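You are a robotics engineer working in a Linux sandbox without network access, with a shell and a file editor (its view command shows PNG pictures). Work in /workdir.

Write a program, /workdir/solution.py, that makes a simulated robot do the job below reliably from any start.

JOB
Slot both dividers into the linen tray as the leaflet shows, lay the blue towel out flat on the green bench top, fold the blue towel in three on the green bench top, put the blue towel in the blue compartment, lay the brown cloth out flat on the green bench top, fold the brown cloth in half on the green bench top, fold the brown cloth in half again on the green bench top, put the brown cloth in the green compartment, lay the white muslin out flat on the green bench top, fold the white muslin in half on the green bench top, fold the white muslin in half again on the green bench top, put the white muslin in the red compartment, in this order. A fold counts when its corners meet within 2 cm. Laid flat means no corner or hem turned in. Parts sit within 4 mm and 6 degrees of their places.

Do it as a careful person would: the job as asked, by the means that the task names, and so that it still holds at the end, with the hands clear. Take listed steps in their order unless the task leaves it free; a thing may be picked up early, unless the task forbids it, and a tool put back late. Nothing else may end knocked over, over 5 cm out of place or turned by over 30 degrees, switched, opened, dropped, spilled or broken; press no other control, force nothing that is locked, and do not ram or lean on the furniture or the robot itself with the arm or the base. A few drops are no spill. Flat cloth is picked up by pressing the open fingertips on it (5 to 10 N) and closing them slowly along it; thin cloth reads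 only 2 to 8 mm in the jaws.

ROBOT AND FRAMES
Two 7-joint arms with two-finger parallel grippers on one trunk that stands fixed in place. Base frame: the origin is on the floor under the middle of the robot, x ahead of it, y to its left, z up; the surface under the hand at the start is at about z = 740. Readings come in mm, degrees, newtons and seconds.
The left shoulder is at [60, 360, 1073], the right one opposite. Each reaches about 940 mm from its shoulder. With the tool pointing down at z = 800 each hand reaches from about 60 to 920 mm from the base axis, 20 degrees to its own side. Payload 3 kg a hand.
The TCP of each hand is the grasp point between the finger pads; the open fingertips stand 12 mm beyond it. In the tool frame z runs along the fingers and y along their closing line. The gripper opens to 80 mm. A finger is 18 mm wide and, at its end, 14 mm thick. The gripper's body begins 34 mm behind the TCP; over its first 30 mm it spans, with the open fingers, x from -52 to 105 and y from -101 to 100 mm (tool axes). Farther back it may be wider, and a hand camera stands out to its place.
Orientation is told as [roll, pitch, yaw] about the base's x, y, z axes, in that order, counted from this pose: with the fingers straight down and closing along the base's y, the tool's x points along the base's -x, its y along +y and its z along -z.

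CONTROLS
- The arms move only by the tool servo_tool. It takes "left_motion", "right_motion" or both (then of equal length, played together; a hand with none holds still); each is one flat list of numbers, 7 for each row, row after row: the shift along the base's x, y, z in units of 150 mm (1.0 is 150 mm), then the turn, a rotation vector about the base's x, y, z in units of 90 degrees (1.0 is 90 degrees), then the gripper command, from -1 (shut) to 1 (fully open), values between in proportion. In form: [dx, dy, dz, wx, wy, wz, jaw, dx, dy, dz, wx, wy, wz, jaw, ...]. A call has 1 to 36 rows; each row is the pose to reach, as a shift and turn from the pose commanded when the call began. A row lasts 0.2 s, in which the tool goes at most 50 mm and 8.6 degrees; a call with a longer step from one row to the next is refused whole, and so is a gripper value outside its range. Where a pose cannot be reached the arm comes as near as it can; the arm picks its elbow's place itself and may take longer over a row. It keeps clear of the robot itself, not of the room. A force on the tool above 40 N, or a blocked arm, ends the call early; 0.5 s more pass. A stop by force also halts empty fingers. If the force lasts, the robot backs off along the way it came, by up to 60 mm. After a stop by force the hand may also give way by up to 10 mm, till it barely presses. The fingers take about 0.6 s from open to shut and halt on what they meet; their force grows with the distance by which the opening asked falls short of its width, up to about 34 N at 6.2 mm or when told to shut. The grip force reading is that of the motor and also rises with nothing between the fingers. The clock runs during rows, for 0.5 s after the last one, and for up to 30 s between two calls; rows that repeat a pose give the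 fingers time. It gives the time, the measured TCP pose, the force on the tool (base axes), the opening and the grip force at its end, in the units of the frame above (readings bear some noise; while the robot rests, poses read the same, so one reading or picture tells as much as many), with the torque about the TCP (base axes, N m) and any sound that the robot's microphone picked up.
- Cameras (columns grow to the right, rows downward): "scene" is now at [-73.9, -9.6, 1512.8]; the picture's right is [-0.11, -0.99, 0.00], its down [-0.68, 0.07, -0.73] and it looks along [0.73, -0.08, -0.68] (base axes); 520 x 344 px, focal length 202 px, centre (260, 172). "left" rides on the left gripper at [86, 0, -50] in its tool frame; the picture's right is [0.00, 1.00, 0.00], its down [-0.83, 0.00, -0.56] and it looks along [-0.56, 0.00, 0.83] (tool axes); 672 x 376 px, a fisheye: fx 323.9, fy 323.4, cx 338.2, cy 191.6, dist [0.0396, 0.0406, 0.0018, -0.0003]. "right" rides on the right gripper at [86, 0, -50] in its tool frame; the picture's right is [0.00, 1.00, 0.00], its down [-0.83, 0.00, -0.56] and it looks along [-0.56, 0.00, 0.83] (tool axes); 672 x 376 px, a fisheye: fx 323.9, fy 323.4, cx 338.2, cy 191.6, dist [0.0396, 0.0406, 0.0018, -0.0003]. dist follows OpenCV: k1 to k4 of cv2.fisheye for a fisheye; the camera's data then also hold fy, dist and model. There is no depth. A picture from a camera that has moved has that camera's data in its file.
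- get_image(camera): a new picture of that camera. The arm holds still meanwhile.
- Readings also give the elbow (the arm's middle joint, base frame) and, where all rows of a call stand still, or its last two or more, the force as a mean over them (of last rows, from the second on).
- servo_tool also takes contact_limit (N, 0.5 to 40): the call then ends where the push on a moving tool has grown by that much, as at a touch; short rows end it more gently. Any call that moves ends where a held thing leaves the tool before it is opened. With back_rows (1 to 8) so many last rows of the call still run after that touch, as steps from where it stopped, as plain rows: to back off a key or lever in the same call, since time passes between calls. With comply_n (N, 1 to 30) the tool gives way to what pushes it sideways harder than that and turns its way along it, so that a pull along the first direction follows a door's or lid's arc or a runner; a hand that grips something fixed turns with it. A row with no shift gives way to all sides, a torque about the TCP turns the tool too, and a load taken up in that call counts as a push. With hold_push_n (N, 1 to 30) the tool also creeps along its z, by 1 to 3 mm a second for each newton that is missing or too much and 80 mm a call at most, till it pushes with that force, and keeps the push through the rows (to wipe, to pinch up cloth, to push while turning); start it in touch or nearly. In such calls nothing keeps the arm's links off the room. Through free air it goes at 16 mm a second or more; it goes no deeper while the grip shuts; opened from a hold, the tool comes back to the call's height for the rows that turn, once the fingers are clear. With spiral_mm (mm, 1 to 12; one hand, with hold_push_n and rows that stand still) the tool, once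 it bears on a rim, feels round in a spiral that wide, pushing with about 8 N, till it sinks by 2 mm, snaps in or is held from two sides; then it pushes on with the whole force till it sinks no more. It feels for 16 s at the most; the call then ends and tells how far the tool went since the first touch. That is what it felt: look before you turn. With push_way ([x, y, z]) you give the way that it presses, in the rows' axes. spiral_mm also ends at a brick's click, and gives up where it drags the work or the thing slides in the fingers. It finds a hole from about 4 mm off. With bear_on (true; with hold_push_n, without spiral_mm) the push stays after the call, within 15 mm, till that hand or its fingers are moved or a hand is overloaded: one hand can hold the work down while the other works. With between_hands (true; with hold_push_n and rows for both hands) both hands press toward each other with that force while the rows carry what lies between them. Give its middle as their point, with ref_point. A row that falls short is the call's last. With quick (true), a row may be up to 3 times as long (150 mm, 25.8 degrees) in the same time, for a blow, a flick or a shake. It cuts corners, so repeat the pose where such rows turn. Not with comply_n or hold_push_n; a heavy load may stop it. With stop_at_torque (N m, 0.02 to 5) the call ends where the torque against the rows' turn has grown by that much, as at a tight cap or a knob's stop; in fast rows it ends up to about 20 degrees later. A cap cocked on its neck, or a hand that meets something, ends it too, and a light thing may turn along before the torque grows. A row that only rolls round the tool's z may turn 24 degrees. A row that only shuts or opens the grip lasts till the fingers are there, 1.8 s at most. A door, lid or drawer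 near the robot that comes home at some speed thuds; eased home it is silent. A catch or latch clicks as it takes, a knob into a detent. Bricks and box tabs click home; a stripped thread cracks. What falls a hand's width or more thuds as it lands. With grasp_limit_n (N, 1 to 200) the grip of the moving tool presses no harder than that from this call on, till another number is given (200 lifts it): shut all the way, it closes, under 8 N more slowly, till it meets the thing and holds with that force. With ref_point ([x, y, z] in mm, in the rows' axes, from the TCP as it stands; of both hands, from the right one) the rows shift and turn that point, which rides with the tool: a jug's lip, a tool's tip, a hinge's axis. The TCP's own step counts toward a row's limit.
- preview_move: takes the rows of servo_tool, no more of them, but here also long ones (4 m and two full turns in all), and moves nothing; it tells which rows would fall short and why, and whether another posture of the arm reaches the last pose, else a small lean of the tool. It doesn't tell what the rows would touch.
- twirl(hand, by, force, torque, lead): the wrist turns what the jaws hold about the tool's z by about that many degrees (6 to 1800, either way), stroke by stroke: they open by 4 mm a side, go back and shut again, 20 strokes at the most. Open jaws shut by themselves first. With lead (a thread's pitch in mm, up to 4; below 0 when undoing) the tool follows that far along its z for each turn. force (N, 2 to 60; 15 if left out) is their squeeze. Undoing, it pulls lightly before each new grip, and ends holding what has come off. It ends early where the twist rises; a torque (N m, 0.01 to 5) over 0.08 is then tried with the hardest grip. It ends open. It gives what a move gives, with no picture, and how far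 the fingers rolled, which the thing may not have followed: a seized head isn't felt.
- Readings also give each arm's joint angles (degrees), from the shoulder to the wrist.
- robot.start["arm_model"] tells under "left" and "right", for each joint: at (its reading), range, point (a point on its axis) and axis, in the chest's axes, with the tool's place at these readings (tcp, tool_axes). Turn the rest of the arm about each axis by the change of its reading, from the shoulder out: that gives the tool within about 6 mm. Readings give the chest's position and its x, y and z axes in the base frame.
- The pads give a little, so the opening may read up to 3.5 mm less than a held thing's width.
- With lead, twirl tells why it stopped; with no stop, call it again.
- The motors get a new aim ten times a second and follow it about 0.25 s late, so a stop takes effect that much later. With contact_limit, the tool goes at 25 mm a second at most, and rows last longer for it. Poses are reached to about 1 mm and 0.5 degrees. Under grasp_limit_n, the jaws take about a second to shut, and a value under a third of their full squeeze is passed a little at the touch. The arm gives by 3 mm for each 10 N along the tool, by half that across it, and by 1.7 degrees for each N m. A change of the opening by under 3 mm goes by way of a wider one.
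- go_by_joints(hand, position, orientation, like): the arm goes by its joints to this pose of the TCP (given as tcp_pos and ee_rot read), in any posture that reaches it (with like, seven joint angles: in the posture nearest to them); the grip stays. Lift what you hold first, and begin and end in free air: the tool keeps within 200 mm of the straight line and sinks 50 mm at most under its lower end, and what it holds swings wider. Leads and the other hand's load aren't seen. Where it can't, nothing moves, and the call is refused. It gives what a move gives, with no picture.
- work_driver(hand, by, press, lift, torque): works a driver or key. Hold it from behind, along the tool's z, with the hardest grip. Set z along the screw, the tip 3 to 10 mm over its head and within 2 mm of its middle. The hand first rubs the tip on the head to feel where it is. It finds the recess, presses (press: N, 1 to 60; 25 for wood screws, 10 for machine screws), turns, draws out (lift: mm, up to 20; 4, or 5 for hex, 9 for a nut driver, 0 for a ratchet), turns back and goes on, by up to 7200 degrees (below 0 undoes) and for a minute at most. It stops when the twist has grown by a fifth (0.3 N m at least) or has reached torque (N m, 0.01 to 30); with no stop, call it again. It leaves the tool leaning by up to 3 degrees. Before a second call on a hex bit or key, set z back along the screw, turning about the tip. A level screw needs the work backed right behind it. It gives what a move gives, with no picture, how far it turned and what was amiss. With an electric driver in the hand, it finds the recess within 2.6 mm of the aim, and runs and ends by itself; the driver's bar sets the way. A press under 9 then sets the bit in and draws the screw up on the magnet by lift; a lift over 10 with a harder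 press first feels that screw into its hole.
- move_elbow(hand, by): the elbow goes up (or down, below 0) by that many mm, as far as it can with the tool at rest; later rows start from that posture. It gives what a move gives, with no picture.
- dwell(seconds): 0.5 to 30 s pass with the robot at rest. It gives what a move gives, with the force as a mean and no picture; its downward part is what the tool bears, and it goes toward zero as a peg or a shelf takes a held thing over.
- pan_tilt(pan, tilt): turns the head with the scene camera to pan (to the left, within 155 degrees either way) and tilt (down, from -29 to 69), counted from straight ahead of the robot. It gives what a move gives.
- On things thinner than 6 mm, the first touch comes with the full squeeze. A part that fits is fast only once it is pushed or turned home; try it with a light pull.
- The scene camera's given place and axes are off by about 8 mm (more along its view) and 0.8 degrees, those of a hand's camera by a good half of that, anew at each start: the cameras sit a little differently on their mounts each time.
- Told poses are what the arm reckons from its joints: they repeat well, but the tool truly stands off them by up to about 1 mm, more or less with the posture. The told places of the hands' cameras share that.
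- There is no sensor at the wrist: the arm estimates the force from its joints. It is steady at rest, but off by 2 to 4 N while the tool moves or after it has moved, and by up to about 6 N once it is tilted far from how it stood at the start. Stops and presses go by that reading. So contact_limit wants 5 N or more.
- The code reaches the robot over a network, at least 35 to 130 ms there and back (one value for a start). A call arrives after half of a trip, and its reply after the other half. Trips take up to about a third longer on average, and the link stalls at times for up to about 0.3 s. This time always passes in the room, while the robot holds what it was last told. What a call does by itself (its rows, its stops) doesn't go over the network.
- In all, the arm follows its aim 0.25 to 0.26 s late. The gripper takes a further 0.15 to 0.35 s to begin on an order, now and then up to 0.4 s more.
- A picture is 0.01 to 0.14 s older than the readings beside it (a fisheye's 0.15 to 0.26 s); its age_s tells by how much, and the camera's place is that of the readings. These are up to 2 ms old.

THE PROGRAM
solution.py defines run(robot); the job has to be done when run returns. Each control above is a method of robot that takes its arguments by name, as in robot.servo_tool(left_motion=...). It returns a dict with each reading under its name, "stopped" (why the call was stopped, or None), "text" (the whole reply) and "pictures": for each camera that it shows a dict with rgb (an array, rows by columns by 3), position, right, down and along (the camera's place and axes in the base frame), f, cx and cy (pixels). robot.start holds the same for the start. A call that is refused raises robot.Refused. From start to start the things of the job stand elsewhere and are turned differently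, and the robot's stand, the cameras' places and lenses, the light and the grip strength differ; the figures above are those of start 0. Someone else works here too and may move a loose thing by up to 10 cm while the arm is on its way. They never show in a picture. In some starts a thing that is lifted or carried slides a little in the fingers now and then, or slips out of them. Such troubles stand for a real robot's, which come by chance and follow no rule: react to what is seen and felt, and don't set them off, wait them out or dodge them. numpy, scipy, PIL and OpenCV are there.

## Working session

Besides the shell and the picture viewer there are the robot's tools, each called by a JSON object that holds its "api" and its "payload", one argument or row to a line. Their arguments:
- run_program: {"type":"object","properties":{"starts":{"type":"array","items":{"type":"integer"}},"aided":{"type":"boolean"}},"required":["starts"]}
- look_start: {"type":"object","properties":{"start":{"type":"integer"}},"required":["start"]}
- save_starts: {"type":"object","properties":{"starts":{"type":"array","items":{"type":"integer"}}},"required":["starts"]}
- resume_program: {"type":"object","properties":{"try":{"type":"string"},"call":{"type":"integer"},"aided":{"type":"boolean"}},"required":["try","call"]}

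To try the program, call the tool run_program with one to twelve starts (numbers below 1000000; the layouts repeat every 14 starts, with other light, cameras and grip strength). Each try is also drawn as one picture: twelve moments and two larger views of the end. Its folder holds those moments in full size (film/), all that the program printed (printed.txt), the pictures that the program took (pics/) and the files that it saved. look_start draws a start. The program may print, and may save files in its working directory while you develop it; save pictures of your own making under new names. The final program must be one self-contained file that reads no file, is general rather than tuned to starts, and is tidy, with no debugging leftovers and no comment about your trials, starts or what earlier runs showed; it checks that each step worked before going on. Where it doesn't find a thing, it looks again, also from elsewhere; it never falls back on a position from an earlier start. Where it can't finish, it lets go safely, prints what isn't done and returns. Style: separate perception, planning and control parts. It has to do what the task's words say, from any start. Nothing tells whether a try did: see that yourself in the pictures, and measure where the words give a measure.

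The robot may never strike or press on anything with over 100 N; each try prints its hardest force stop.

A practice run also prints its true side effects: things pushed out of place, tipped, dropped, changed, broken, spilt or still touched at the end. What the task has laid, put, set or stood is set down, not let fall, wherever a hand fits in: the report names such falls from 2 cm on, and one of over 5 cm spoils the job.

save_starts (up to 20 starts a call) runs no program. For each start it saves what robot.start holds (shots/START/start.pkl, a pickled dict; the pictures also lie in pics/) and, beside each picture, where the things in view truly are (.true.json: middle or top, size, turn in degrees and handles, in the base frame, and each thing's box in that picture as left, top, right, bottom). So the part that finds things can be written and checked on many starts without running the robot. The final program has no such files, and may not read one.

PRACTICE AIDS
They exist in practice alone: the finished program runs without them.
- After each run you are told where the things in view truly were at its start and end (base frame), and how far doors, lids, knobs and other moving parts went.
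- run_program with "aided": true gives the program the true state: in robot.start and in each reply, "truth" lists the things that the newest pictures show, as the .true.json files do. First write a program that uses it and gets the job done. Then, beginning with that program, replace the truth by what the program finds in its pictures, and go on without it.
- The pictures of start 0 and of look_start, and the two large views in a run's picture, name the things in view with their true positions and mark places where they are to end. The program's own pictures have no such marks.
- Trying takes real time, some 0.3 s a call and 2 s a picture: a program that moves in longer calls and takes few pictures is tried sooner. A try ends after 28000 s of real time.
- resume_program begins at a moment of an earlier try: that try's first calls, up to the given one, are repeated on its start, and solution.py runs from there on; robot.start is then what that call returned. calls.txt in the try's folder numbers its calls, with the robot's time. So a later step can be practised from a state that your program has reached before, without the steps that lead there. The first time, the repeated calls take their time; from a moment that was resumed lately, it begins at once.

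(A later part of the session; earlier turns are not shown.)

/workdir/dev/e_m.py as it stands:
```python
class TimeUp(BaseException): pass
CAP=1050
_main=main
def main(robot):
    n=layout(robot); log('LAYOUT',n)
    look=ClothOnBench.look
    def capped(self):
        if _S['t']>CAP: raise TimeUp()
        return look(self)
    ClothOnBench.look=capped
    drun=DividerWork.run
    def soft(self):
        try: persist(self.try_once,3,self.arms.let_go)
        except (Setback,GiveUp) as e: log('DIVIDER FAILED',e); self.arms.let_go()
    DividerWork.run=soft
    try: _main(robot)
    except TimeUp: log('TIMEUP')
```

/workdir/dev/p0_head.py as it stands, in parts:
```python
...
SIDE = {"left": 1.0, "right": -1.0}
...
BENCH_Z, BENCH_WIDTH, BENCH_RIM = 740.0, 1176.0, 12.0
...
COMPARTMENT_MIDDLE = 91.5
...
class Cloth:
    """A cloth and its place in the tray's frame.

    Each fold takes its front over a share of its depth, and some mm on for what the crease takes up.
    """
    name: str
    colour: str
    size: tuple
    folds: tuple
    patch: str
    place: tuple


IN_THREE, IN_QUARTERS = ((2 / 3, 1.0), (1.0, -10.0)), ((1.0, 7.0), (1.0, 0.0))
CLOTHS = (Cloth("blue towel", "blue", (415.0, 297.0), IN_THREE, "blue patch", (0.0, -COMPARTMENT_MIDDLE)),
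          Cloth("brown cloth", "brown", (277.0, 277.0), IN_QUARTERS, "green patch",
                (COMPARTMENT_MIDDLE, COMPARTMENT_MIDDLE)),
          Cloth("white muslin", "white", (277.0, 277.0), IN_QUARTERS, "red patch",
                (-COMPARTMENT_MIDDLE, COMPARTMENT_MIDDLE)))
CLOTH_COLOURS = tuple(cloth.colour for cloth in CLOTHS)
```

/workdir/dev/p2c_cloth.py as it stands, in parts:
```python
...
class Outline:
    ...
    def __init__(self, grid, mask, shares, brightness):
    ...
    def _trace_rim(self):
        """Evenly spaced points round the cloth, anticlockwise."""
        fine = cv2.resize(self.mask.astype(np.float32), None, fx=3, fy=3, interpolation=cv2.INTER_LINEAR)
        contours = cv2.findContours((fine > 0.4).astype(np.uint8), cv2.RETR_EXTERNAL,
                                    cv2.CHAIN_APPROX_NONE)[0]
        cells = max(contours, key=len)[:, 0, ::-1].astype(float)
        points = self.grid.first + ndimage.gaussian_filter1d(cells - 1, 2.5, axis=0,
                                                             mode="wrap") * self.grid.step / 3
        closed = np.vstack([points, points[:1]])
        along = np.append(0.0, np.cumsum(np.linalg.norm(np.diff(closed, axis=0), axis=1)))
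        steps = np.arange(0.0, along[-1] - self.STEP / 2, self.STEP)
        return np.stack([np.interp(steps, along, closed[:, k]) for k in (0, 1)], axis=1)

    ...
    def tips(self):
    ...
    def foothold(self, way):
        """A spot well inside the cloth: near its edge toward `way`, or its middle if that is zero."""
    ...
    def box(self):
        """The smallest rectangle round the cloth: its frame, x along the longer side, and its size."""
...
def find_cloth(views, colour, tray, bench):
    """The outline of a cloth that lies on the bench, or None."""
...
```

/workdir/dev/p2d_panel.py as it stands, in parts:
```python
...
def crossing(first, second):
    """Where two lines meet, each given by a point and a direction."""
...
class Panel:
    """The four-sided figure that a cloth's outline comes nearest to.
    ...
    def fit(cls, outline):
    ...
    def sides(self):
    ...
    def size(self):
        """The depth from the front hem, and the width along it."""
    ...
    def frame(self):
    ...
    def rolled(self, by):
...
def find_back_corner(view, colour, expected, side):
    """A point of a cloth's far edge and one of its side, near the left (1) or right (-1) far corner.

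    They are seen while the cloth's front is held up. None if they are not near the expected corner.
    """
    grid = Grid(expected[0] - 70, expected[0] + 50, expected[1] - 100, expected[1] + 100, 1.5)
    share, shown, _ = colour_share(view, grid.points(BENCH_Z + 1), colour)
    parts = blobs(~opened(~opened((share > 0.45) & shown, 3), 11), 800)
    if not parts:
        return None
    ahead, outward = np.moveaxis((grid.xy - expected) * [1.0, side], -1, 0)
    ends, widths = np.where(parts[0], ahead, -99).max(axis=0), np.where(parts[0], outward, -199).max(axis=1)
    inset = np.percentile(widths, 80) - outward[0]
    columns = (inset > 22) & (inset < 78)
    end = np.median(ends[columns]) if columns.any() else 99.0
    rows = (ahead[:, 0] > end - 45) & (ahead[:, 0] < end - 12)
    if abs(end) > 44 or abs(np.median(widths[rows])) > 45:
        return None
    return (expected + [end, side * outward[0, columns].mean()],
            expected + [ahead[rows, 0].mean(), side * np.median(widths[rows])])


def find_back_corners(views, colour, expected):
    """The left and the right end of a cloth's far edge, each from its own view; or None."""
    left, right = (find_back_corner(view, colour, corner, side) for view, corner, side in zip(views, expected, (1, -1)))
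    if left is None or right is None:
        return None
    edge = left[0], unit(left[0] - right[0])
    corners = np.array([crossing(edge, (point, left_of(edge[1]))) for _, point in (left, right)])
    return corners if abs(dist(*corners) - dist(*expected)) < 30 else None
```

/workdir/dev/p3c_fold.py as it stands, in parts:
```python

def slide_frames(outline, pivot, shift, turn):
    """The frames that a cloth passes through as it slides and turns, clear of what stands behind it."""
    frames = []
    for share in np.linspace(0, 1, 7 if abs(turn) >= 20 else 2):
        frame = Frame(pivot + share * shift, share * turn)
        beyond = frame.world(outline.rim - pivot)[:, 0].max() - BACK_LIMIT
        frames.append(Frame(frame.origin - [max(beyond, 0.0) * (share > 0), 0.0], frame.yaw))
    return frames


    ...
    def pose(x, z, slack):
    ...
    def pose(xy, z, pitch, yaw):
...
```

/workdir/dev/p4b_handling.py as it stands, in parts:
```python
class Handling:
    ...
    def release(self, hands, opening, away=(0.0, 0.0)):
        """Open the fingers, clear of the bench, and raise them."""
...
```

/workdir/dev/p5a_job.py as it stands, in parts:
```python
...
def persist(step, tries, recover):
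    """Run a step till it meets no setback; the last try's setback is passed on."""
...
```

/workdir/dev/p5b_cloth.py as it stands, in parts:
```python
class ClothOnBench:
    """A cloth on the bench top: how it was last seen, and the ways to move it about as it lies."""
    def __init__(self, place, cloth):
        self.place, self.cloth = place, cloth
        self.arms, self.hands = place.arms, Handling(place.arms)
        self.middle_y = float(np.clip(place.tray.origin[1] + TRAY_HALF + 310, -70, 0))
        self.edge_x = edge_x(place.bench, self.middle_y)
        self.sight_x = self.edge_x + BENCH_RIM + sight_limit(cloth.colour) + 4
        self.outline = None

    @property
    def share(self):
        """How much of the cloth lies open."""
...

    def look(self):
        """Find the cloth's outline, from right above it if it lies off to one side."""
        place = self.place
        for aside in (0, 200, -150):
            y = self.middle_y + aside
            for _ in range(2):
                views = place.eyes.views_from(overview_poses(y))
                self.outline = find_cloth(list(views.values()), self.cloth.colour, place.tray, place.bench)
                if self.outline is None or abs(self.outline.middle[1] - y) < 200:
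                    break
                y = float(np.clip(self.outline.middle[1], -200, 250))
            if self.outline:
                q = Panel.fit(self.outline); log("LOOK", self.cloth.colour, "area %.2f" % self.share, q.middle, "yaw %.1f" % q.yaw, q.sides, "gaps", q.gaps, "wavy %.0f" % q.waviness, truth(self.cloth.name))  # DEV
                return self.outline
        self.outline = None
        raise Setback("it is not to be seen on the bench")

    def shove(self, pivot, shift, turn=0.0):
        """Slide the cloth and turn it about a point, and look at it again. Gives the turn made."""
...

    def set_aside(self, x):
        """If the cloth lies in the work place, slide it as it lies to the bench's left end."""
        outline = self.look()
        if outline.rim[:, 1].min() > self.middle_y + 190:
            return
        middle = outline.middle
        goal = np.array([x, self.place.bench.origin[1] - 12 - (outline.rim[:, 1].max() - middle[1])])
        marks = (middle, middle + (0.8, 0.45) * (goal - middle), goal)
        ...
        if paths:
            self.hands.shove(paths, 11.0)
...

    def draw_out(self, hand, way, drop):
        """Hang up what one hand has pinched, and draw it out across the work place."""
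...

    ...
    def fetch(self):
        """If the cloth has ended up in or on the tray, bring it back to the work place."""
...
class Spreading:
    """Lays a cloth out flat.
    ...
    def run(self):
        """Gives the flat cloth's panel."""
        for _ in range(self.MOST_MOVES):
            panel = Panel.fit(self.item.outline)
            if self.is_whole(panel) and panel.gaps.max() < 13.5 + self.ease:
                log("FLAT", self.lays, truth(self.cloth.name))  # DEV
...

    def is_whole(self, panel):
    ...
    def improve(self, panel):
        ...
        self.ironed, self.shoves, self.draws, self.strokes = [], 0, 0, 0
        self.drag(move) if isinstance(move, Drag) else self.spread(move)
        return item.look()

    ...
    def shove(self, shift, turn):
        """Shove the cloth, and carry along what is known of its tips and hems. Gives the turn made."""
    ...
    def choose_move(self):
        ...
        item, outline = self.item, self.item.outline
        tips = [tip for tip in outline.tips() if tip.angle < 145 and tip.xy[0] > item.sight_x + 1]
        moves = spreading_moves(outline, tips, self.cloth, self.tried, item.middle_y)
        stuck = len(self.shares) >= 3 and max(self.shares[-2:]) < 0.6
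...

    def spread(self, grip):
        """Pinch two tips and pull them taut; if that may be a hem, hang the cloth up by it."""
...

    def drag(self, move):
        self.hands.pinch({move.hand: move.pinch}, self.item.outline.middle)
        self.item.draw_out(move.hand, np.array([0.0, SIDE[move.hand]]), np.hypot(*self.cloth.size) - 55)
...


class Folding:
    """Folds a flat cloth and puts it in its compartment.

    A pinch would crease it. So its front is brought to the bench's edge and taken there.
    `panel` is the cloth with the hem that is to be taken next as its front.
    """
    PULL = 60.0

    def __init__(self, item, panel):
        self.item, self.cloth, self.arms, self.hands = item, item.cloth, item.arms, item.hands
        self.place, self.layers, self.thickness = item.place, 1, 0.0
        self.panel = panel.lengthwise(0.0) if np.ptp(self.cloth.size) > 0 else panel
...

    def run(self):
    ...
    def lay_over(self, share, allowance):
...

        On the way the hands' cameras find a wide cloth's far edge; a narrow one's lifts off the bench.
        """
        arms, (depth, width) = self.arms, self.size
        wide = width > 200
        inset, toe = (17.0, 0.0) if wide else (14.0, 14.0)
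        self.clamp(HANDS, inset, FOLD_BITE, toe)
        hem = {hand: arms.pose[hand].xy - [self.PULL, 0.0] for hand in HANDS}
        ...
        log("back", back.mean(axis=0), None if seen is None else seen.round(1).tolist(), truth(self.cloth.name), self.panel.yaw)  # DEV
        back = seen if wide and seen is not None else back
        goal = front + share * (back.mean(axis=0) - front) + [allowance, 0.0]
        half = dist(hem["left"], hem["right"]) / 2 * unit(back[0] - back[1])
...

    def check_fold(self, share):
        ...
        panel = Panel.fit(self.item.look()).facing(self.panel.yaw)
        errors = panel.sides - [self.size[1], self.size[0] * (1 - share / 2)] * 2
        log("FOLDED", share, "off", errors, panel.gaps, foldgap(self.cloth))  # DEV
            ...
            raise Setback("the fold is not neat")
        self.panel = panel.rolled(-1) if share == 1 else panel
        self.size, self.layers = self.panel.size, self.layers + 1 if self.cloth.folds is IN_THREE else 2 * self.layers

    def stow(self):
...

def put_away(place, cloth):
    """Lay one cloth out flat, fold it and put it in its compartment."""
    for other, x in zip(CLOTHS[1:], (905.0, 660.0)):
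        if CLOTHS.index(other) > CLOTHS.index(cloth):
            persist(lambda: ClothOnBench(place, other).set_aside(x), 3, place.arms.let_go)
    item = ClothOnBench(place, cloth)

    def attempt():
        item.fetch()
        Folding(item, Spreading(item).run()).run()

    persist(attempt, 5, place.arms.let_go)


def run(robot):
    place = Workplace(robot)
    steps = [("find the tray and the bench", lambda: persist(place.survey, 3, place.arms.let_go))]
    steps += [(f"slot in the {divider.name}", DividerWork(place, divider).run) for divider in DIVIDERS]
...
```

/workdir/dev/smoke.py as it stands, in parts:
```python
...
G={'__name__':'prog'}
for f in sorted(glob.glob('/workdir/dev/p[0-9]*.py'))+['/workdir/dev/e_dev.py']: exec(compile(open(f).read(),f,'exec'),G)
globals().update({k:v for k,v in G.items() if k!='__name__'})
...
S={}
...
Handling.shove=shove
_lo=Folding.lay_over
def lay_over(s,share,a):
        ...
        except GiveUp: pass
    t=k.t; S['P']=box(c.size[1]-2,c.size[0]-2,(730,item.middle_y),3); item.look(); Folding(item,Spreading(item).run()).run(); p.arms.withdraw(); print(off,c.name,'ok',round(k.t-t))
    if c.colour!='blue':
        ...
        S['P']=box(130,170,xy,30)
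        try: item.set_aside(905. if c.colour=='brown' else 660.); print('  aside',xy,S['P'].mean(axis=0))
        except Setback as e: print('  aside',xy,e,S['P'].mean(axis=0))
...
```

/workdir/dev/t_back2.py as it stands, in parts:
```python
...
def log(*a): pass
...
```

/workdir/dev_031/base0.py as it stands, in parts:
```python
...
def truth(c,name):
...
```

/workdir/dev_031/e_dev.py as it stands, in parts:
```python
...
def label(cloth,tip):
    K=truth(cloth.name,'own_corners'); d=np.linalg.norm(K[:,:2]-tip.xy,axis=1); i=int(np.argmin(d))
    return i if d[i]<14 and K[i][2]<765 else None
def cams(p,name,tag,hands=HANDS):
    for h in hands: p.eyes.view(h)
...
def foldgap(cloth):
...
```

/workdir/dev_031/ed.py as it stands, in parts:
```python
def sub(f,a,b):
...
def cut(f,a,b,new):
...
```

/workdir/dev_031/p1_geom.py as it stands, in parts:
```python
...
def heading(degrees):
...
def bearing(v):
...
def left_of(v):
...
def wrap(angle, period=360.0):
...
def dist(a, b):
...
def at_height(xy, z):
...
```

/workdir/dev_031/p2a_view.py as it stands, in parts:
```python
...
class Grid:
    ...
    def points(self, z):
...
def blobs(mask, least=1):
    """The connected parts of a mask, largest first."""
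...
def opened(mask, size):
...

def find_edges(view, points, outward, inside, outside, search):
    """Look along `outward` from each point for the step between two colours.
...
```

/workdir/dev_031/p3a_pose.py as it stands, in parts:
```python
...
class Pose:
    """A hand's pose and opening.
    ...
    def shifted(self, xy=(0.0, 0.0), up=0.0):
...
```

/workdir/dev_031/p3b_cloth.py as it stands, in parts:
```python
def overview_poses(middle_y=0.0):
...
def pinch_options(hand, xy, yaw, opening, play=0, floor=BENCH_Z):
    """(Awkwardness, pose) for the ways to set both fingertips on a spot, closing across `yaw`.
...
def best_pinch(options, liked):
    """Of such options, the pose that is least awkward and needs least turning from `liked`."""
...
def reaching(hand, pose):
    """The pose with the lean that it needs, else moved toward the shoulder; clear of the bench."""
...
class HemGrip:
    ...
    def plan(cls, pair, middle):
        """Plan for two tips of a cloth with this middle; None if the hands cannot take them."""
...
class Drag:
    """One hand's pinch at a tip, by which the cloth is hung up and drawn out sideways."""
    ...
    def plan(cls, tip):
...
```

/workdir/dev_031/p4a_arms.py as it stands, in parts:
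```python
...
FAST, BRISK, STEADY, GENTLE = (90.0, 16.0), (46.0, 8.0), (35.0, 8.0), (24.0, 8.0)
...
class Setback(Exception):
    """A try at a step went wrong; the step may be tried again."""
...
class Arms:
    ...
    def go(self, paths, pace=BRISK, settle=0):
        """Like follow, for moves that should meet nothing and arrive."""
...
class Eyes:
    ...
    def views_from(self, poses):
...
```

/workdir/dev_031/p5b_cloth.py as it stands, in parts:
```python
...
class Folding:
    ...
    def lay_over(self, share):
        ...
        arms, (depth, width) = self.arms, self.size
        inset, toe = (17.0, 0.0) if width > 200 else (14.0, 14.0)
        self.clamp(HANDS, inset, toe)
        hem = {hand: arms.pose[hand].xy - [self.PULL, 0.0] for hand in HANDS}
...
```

```bash
cd /workdir/dev; cat > /tmp/x.py <<'EOF'
from ed import *
# back corners
sub('p2d_panel.py',"parts = blobs(~opened(~opened((share > 0.45) & shown, 3), 11), 800)","parts = blobs(closed(opened((share > 0.45) & shown, 3), 11), 800)")
sub('p2a_view.py',"def find_edges(","def closed(mask, size):\n    return ~opened(~mask, size)\n\n\ndef find_edges(")
sub('p2c_cloth.py',"        closed = np.vstack([points, points[:1]])\n        along = np.append(0.0, np.cumsum(np.linalg.norm(np.diff(closed, axis=0), axis=1)))","        loop = np.vstack([points, points[:1]])\n        along = np.append(0.0, np.cumsum(np.linalg.norm(np.diff(loop, axis=0), axis=1)))")
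sub('p2c_cloth.py',"along, closed[:, k])","along, loop[:, k])")
cut('p2d_panel.py',"def find_back_corners(",None,'''def find_back_corners(views, colour, expected):
    """The left and the right end of a cloth's far edge, each from its own view; or None.

    A short edge, or one that seems far askew, is given the direction that was expected.
    """
    left, right = (find_back_corner(view, colour, corner, side) for view, corner, side in zip(views, expected, (1, -1)))
    if left is None or right is None:
        return None
    skew = wrap(bearing(left[0] - right[0]) - bearing(expected[0] - expected[1]))
    skew = np.clip(skew, -5.0, 5.0) if dist(*expected) > 200 else 0.0
    edge = (left[0] + right[0]) / 2, heading(bearing(expected[0] - expected[1]) + skew)
    corners = np.array([crossing(edge, (point, left_of(edge[1]))) for _, point in (left, right)])
    return corners if abs(dist(*corners) - dist(*expected)) < 30 else None


def fold_flaw(outline, panel, size):
    """By how many mm a folded cloth's outline is less neat than it may be; below 0 if it is neat.

    Layers that miss each other make it too large, askew, or notched along its sides.
    """
    excess = (outline.box()[1] - np.sort(size)[::-1]).max()
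    return max(excess - 9.7, np.ptp(panel.sides[1::2]) - 12.5, 2 * (panel.waviness - 0.03 * size[1]))
''')
sub('p0_head.py',"((1.0, 7.0), (1.0, 0.0))","((1.0, 6.0), (1.0, -4.0))")
sub('p0_head.py',"(1.0, -10.0))","(1.0, -8.0))")
f='p5b_cloth.py'
sub(f,"        self.outline = None\n\n    @property\n    def share","        self.outline, self.neighbours = None, {}\n\n    @property\n    def share")
sub(f,'''                views = place.eyes.views_from(overview_poses(y))
                self.outline = find_cloth(list(views.values()), self.cloth.colour, place.tray, place.bench)
''','''                views = list(place.eyes.views_from(overview_poses(y)).values())
                found = {cloth: find_cloth(views, cloth.colour, place.tray, place.bench) for cloth in CLOTHS}
                self.outline = found.pop(self.cloth)
                self.neighbours = {cloth: outline for cloth, outline in found.items() if outline}
''')
sub(f,"    def look(self):\n        \"\"\"Find the cloth's outline,",'''    def is_free(self, xy):
        """Whether a pinch here would catch no other cloth."""
        return all(np.linalg.norm(other.rim - xy, axis=1).min() > 50 for other in self.neighbours.values())

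    def lies_in_work_place(self, outline, margin=0.0):
        return outline.rim[:, 1].min() < self.middle_y + 160 + margin

    @property
    def is_crowded(self):
        """Whether a cloth whose turn is yet to come lies in the work place."""
        return any(self.lies_in_work_place(outline) for cloth, outline in self.neighbours.items()
                   if cloth in cloths_after(self.cloth))

    def look(self):
        """Find the cloth's outline,''')
cut(f,"    def set_aside(self, x):","    def draw_out(",'''    def set_aside(self):
        """If the cloth lies in the work place, take it to the bench's left end.

        Drawn along by its leading part it stays fairly open. Failing that, it is carried.
        """
        margin, goal = 30.0, np.array([self.cloth.parking_x, self.place.bench.origin[1] - 80])
        for way, height in ((heading(80), 140.0), (np.zeros(2), 280.0), (heading(150), 280.0), (heading(80), 280.0)):
            if not self.lies_in_work_place(self.look(), margin):
                return
            spots = [self.outline.foothold(w) for w in (way, np.zeros(2), heading(135), heading(180), heading(45))]
            pinches = (best_pinch(pinch_options("left", xy, 0.0, 60.0, play=90), 0.0)
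                       for xy in sorted(spots, key=lambda xy: not self.is_free(xy)))
            pinch, margin = next(filter(None, pinches), None), 0.0
            log("aside", goal, pinch and pinch.vector)  # DEV
            if pinch is None:
                self.shove(self.outline.middle, np.array([700.0, self.middle_y + 40]) - self.outline.middle)
                continue
            self.hands.pinch({"left": pinch}, self.outline.middle, 14.0)
            self.arms.go({"left": parking_path(self.arms.pose["left"], goal, height)}, STEADY)
            self.hands.release(["left"], 60.0)
        if self.lies_in_work_place(self.look()):
            raise Setback(f"the {self.cloth.name} still lies in the work place")

    def drag(self, move):
        self.hands.pinch({move.hand: move.pinch}, self.outline.middle)
        self.draw_out(move.hand, np.array([0.0, SIDE[move.hand]]), np.hypot(*self.cloth.size) - 55)

''')
cut(f,"    def drag(self, move):\n        self.hands.pinch({move.hand: move.pinch}, self.item.outline.middle)","class Folding:","\n")
sub(f,"        self.drag(move) if isinstance(move, Drag) else self.spread(move)\n        return item.look()","""        if isinstance(move, Drag):
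            item.drag(move)
            self.tried = []
        else:
            self.spread(move)
        return item.look()""")
sub(f,"            panel = Panel.fit(self.item.outline)\n            if self.is_whole(panel) and","            if self.item.is_crowded:\n                raise Setback(\"another cloth lies in the work place\")\n            panel = Panel.fit(self.item.outline)\n            if self.is_whole(panel) and")
sub(f,"        tips = [tip for tip in outline.tips() if tip.angle < 145 and tip.xy[0] > item.sight_x + 1]","        tips = [tip for tip in outline.tips()\n                if tip.angle < 145 and tip.xy[0] > item.sight_x + 1 and item.is_free(tip.xy)]")
sub(f,"    def __init__(self, item, panel):\n        self.item, self.cloth, self.arms, self.hands = item, item.cloth, item.arms, item.hands\n","    def __init__(self, item, panel, ease):\n        self.item, self.cloth, self.arms, self.hands = item, item.cloth, item.arms, item.hands\n        self.ease = ease\n")
sub(f,"""    `panel` is the cloth with the hem that is to be taken next as its front.
""","""    `panel` is the cloth with the hem that is to be taken next as its front, and `ease` the mm
    by which the test of a fold is eased.
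""")
sub(f,"On the way the hands' cameras find a wide cloth's far edge; a narrow one's lifts off the bench.","On the way the hands' cameras find the cloth's far edge. A curled corner ends short of it.")
sub(f,"        wide = width > 200\n        inset, toe = (17.0, 0.0) if wide else (14.0, 14.0)\n","        inset, toe = (17.0, 0.0) if width > 200 else (14.0, 14.0)\n")
sub(f,"        back = seen if wide and seen is not None else back\n","        back = back - [5.0, 0.0] if seen is None else seen\n        back[:, 0] -= np.clip(0.7 * (self.panel.gaps[[3, 2]] - 6), 0.0, 7.0)\n")
cut(f,"        errors = panel.sides - [self.size[1]","        self.panel = panel.rolled(-1)",'''        flaw = fold_flaw(self.item.outline, panel, self.size * [1 - share / 2, 1])
        log("FOLDED", share, "flaw %.1f" % flaw, self.size, panel.sides, panel.gaps, foldgap(self.cloth))  # DEV
        if flaw > self.ease:
            self.shake_out(panel.corners[0])
            raise Setback("the fold is not neat")
''')
sub(f,"        self.size, self.layers = self.panel.size, self.layers + 1 if self.cloth.folds is IN_THREE else 2 * self.layers\n",'''        self.size = self.size[::-1] * [1, 0.5] if share == 1 else self.size * [1 - share / 2, 1]
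        self.layers = self.layers + 1 if self.cloth.folds is IN_THREE else 2 * self.layers

    def shake_out(self, corner):
        """Hang the cloth up by the end of its crease, so that it falls open."""
        move = Drag.plan(min(self.item.outline.tips(), key=lambda tip: dist(tip.xy, corner)))
        if move:
            self.item.drag(move)
''')
cut(f,"def put_away(place, cloth):","def run(robot):",'''def put_away(place, cloth):
    """Lay one cloth out flat, fold it and put it in its compartment. After a setback it begins anew."""
    item = ClothOnBench(place, cloth)
    eases = iter((0.0, 1.5, 3.0, 5.0, 8.0) + (12.0,) * 3)

    def attempt():
        item.fetch()
        for other in cloths_after(cloth):
            if other not in item.neighbours or item.lies_in_work_place(item.neighbours[other], 30.0):
                ClothOnBench(place, other).set_aside()
                item.look()
        Folding(item, Spreading(item).run(), next(eases)).run()

    persist(attempt, 8, place.arms.let_go)


''')
sub('p3b_cloth.py',"def slide_frames(",'''def parking_path(start, goal, height):
    """The left hand's way to take a pinched cloth to a goal, round whatever lies before that."""
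    marks = ((start.xy + 0.3 * (goal - start.xy) * [1.0, 0.0], height), ((goal[0] - 15, start.xy[1] + 30), height),
             (goal - [10.0, 0.0], height), (goal + [0.0, 10.0], 52.0))
    return [start.shifted(up=60)] + [reaching("left", Pose(at_height(xy, BENCH_Z + up), opening=0.0)) for xy, up in marks]


def slide_frames(''')
sub('p0_head.py',"    patch: str\n    place: tuple\n","    patch: str\n    place: tuple\n    parking_x: float = 0.0\n")
sub('p0_head.py',"(COMPARTMENT_MIDDLE, COMPARTMENT_MIDDLE)),","(COMPARTMENT_MIDDLE, COMPARTMENT_MIDDLE), 905.0),")
sub('p0_head.py',"(-COMPARTMENT_MIDDLE, COMPARTMENT_MIDDLE)))","(-COMPARTMENT_MIDDLE, COMPARTMENT_MIDDLE), 670.0))")
sub('p0_head.py',"CLOTH_COLOURS = tuple(cloth.colour for cloth in CLOTHS)\n","CLOTH_COLOURS = tuple(cloth.colour for cloth in CLOTHS)\n\n\ndef cloths_after(cloth):\n    return CLOTHS[CLOTHS.index(cloth) + 1:]\n")
sub('p0_head.py','"""A cloth and its place in the tray\'s frame.\n','"""A cloth, its place in the tray\'s frame, and how far out it is set aside if it is in the way.\n')
sub('e_dev.py',"    K=truth(cloth.name,'own_corners'); d=","    K=truth(cloth.name,'own_corners')\n    if K is None: return None\n    d=")
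sub('e_m.py',"def main(robot):\n","def main(robot):\n    if 'truth' not in robot.start: return _main(robot)\n")
sub('smoke.py',"Spreading(item).run()).run();","Spreading(item).run(),3.).run();")
sub('smoke.py',"item.set_aside(905. if c.colour=='brown' else 660.)","item.set_aside()")
sub('smoke.py',"_lo=Folding.lay_over","_pp=G['parking_path']\ndef pp(a,g,h): S['P']=S['P']+g-a.xy; return _pp(a,g,h)\nG['parking_path']=pp\n_lo=Folding.lay_over")
EOF
PYTHONPATH=. python3 /tmp/x.py; cd ..; python3 dev/smoke.py 2>&1 | grep -v "pinch" | tail -42; grep -n "self.size" dev/p5b_cloth.py; python3 dev/t_back2.py 031 032 | grep s2
```

```text
!! SUB FAILED p3b_cloth.py 'def slide_frames(' 0
Traceback (most recent call last):
  File "/workdir/dev/smoke.py", line 38, in <module>
    _pp=G['parking_path']
        ~^^^^^^^^^^^^^^^^
KeyError: 'parking_path'
334:        self.size = np.array(self.cloth.size)
347:        if np.abs(self.panel.size - self.size).max() > 20 or self.panel.gaps[2:].max() > 20:
353:        hidden = seen.corners[:, 0].min() < self.item.sight_x and seen.size[0] > self.size[0] - 70
354:        self.panel = seen.completed(self.size[0] - 3) if hidden else seen
390:        arms, (depth, width) = self.arms, self.size
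412:        flaw = fold_flaw(self.item.outline, panel, self.size * [1 - share / 2, 1])
413:        log("FOLDED", share, "flaw %.1f" % flaw, self.size, panel.sides, panel.gaps, foldgap(self.cloth))  # DEV
418:        self.size = self.size[::-1] * [1, 0.5] if share == 1 else self.size * [1 - share / 2, 1]
432:        place, arms, (length, width) = self.place, self.arms, self.size
447:        if not (held and lies_neatly(view, self.cloth, self.size, place.tray, place.bench)):
s2 1_0:2,-8(s0 p0 z7) 1_0:3,-1(s0 p0 z0) 1_1:3,-3(s0 p0 z4) 1_10:0,-10(s0 p0 z11) 1_2:8,-10(s0 p0 z3) 1_5:8,-8(s0 p0 z9) 1_6:4,-5(s0 p0 z3) 1_6:9,-8(s0 p0 z1) 1_7:5,2(s0 p0 z1) 1_8:2,-2(s0 p0 z7) 1_8:6,-4(s0 p0 z6) 1_9:3,0(s0 p0 z8) 1_9:7,-4(s0 p0 z10) 2_1:3,3(s0 p0 z4) 2_1:9,6(s1 p2 z12) 2_10:3,-1(s-0 p-0 z9) 2_10:5,-7(s0 p1 z0) 2_11:1,-2(s-0 p-0 z1) 2_11:4,0(s2 p3 z2) 2_12:12,-2(s0 p0 z10) 2_12:5,1(s1 p1 z0) 2_6:2,-5(s0 p1 z0)
```

```bash
cd /workdir; ls dev; wc -l dev/p[0-9]*.py
```

```text
base0.py
build.sh
bycall.py
ds.py
e_a.py
e_cal.py
e_dev.py
e_div.py
e_f.py
e_g.py
e_h.py
e_i.py
e_j.py
e_k.py
e_lib.py
e_m.py
e_sq.py
ed.py
harness.py
kinks.py
lg.sh
mkcal.py
mkds.py
mont.py
off.py
p0_head.py
p1_geom.py
p2a_view.py
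p2b_tray.py
p2c_cloth.py
p2d_panel.py
p3a_pose.py
p3b_cloth.py
p3c_fold.py
p4a_arms.py
p4b_handling.py
p5a_job.py
p5b_cloth.py
pk.sh
seq.py
sm.sh
smoke.py
t_back.py
t_back2.py
t_cal.py
t_cal2.py
t_cal3.py
t_chk.py
t_chk2.py
t_chk3.py
t_col.py
t_div.py
t_div2.py
t_flat.py
t_fold.py
t_fv.py
t_neat.py
t_over.py
t_pair.py
t_pair2.py
t_seg.py
t_sit.py
t_tip.py
    77 dev/p0_head.py
    68 dev/p1_geom.py
   201 dev/p2a_view.py
   188 dev/p2b_tray.py
   176 dev/p2c_cloth.py
   138 dev/p2d_panel.py
   206 dev/p3a_pose.py
   219 dev/p3b_cloth.py
   167 dev/p3c_fold.py
   148 dev/p4a_arms.py
    95 dev/p4b_handling.py
   146 dev/p5a_job.py
   481 dev/p5b_cloth.py
  2310 total
```

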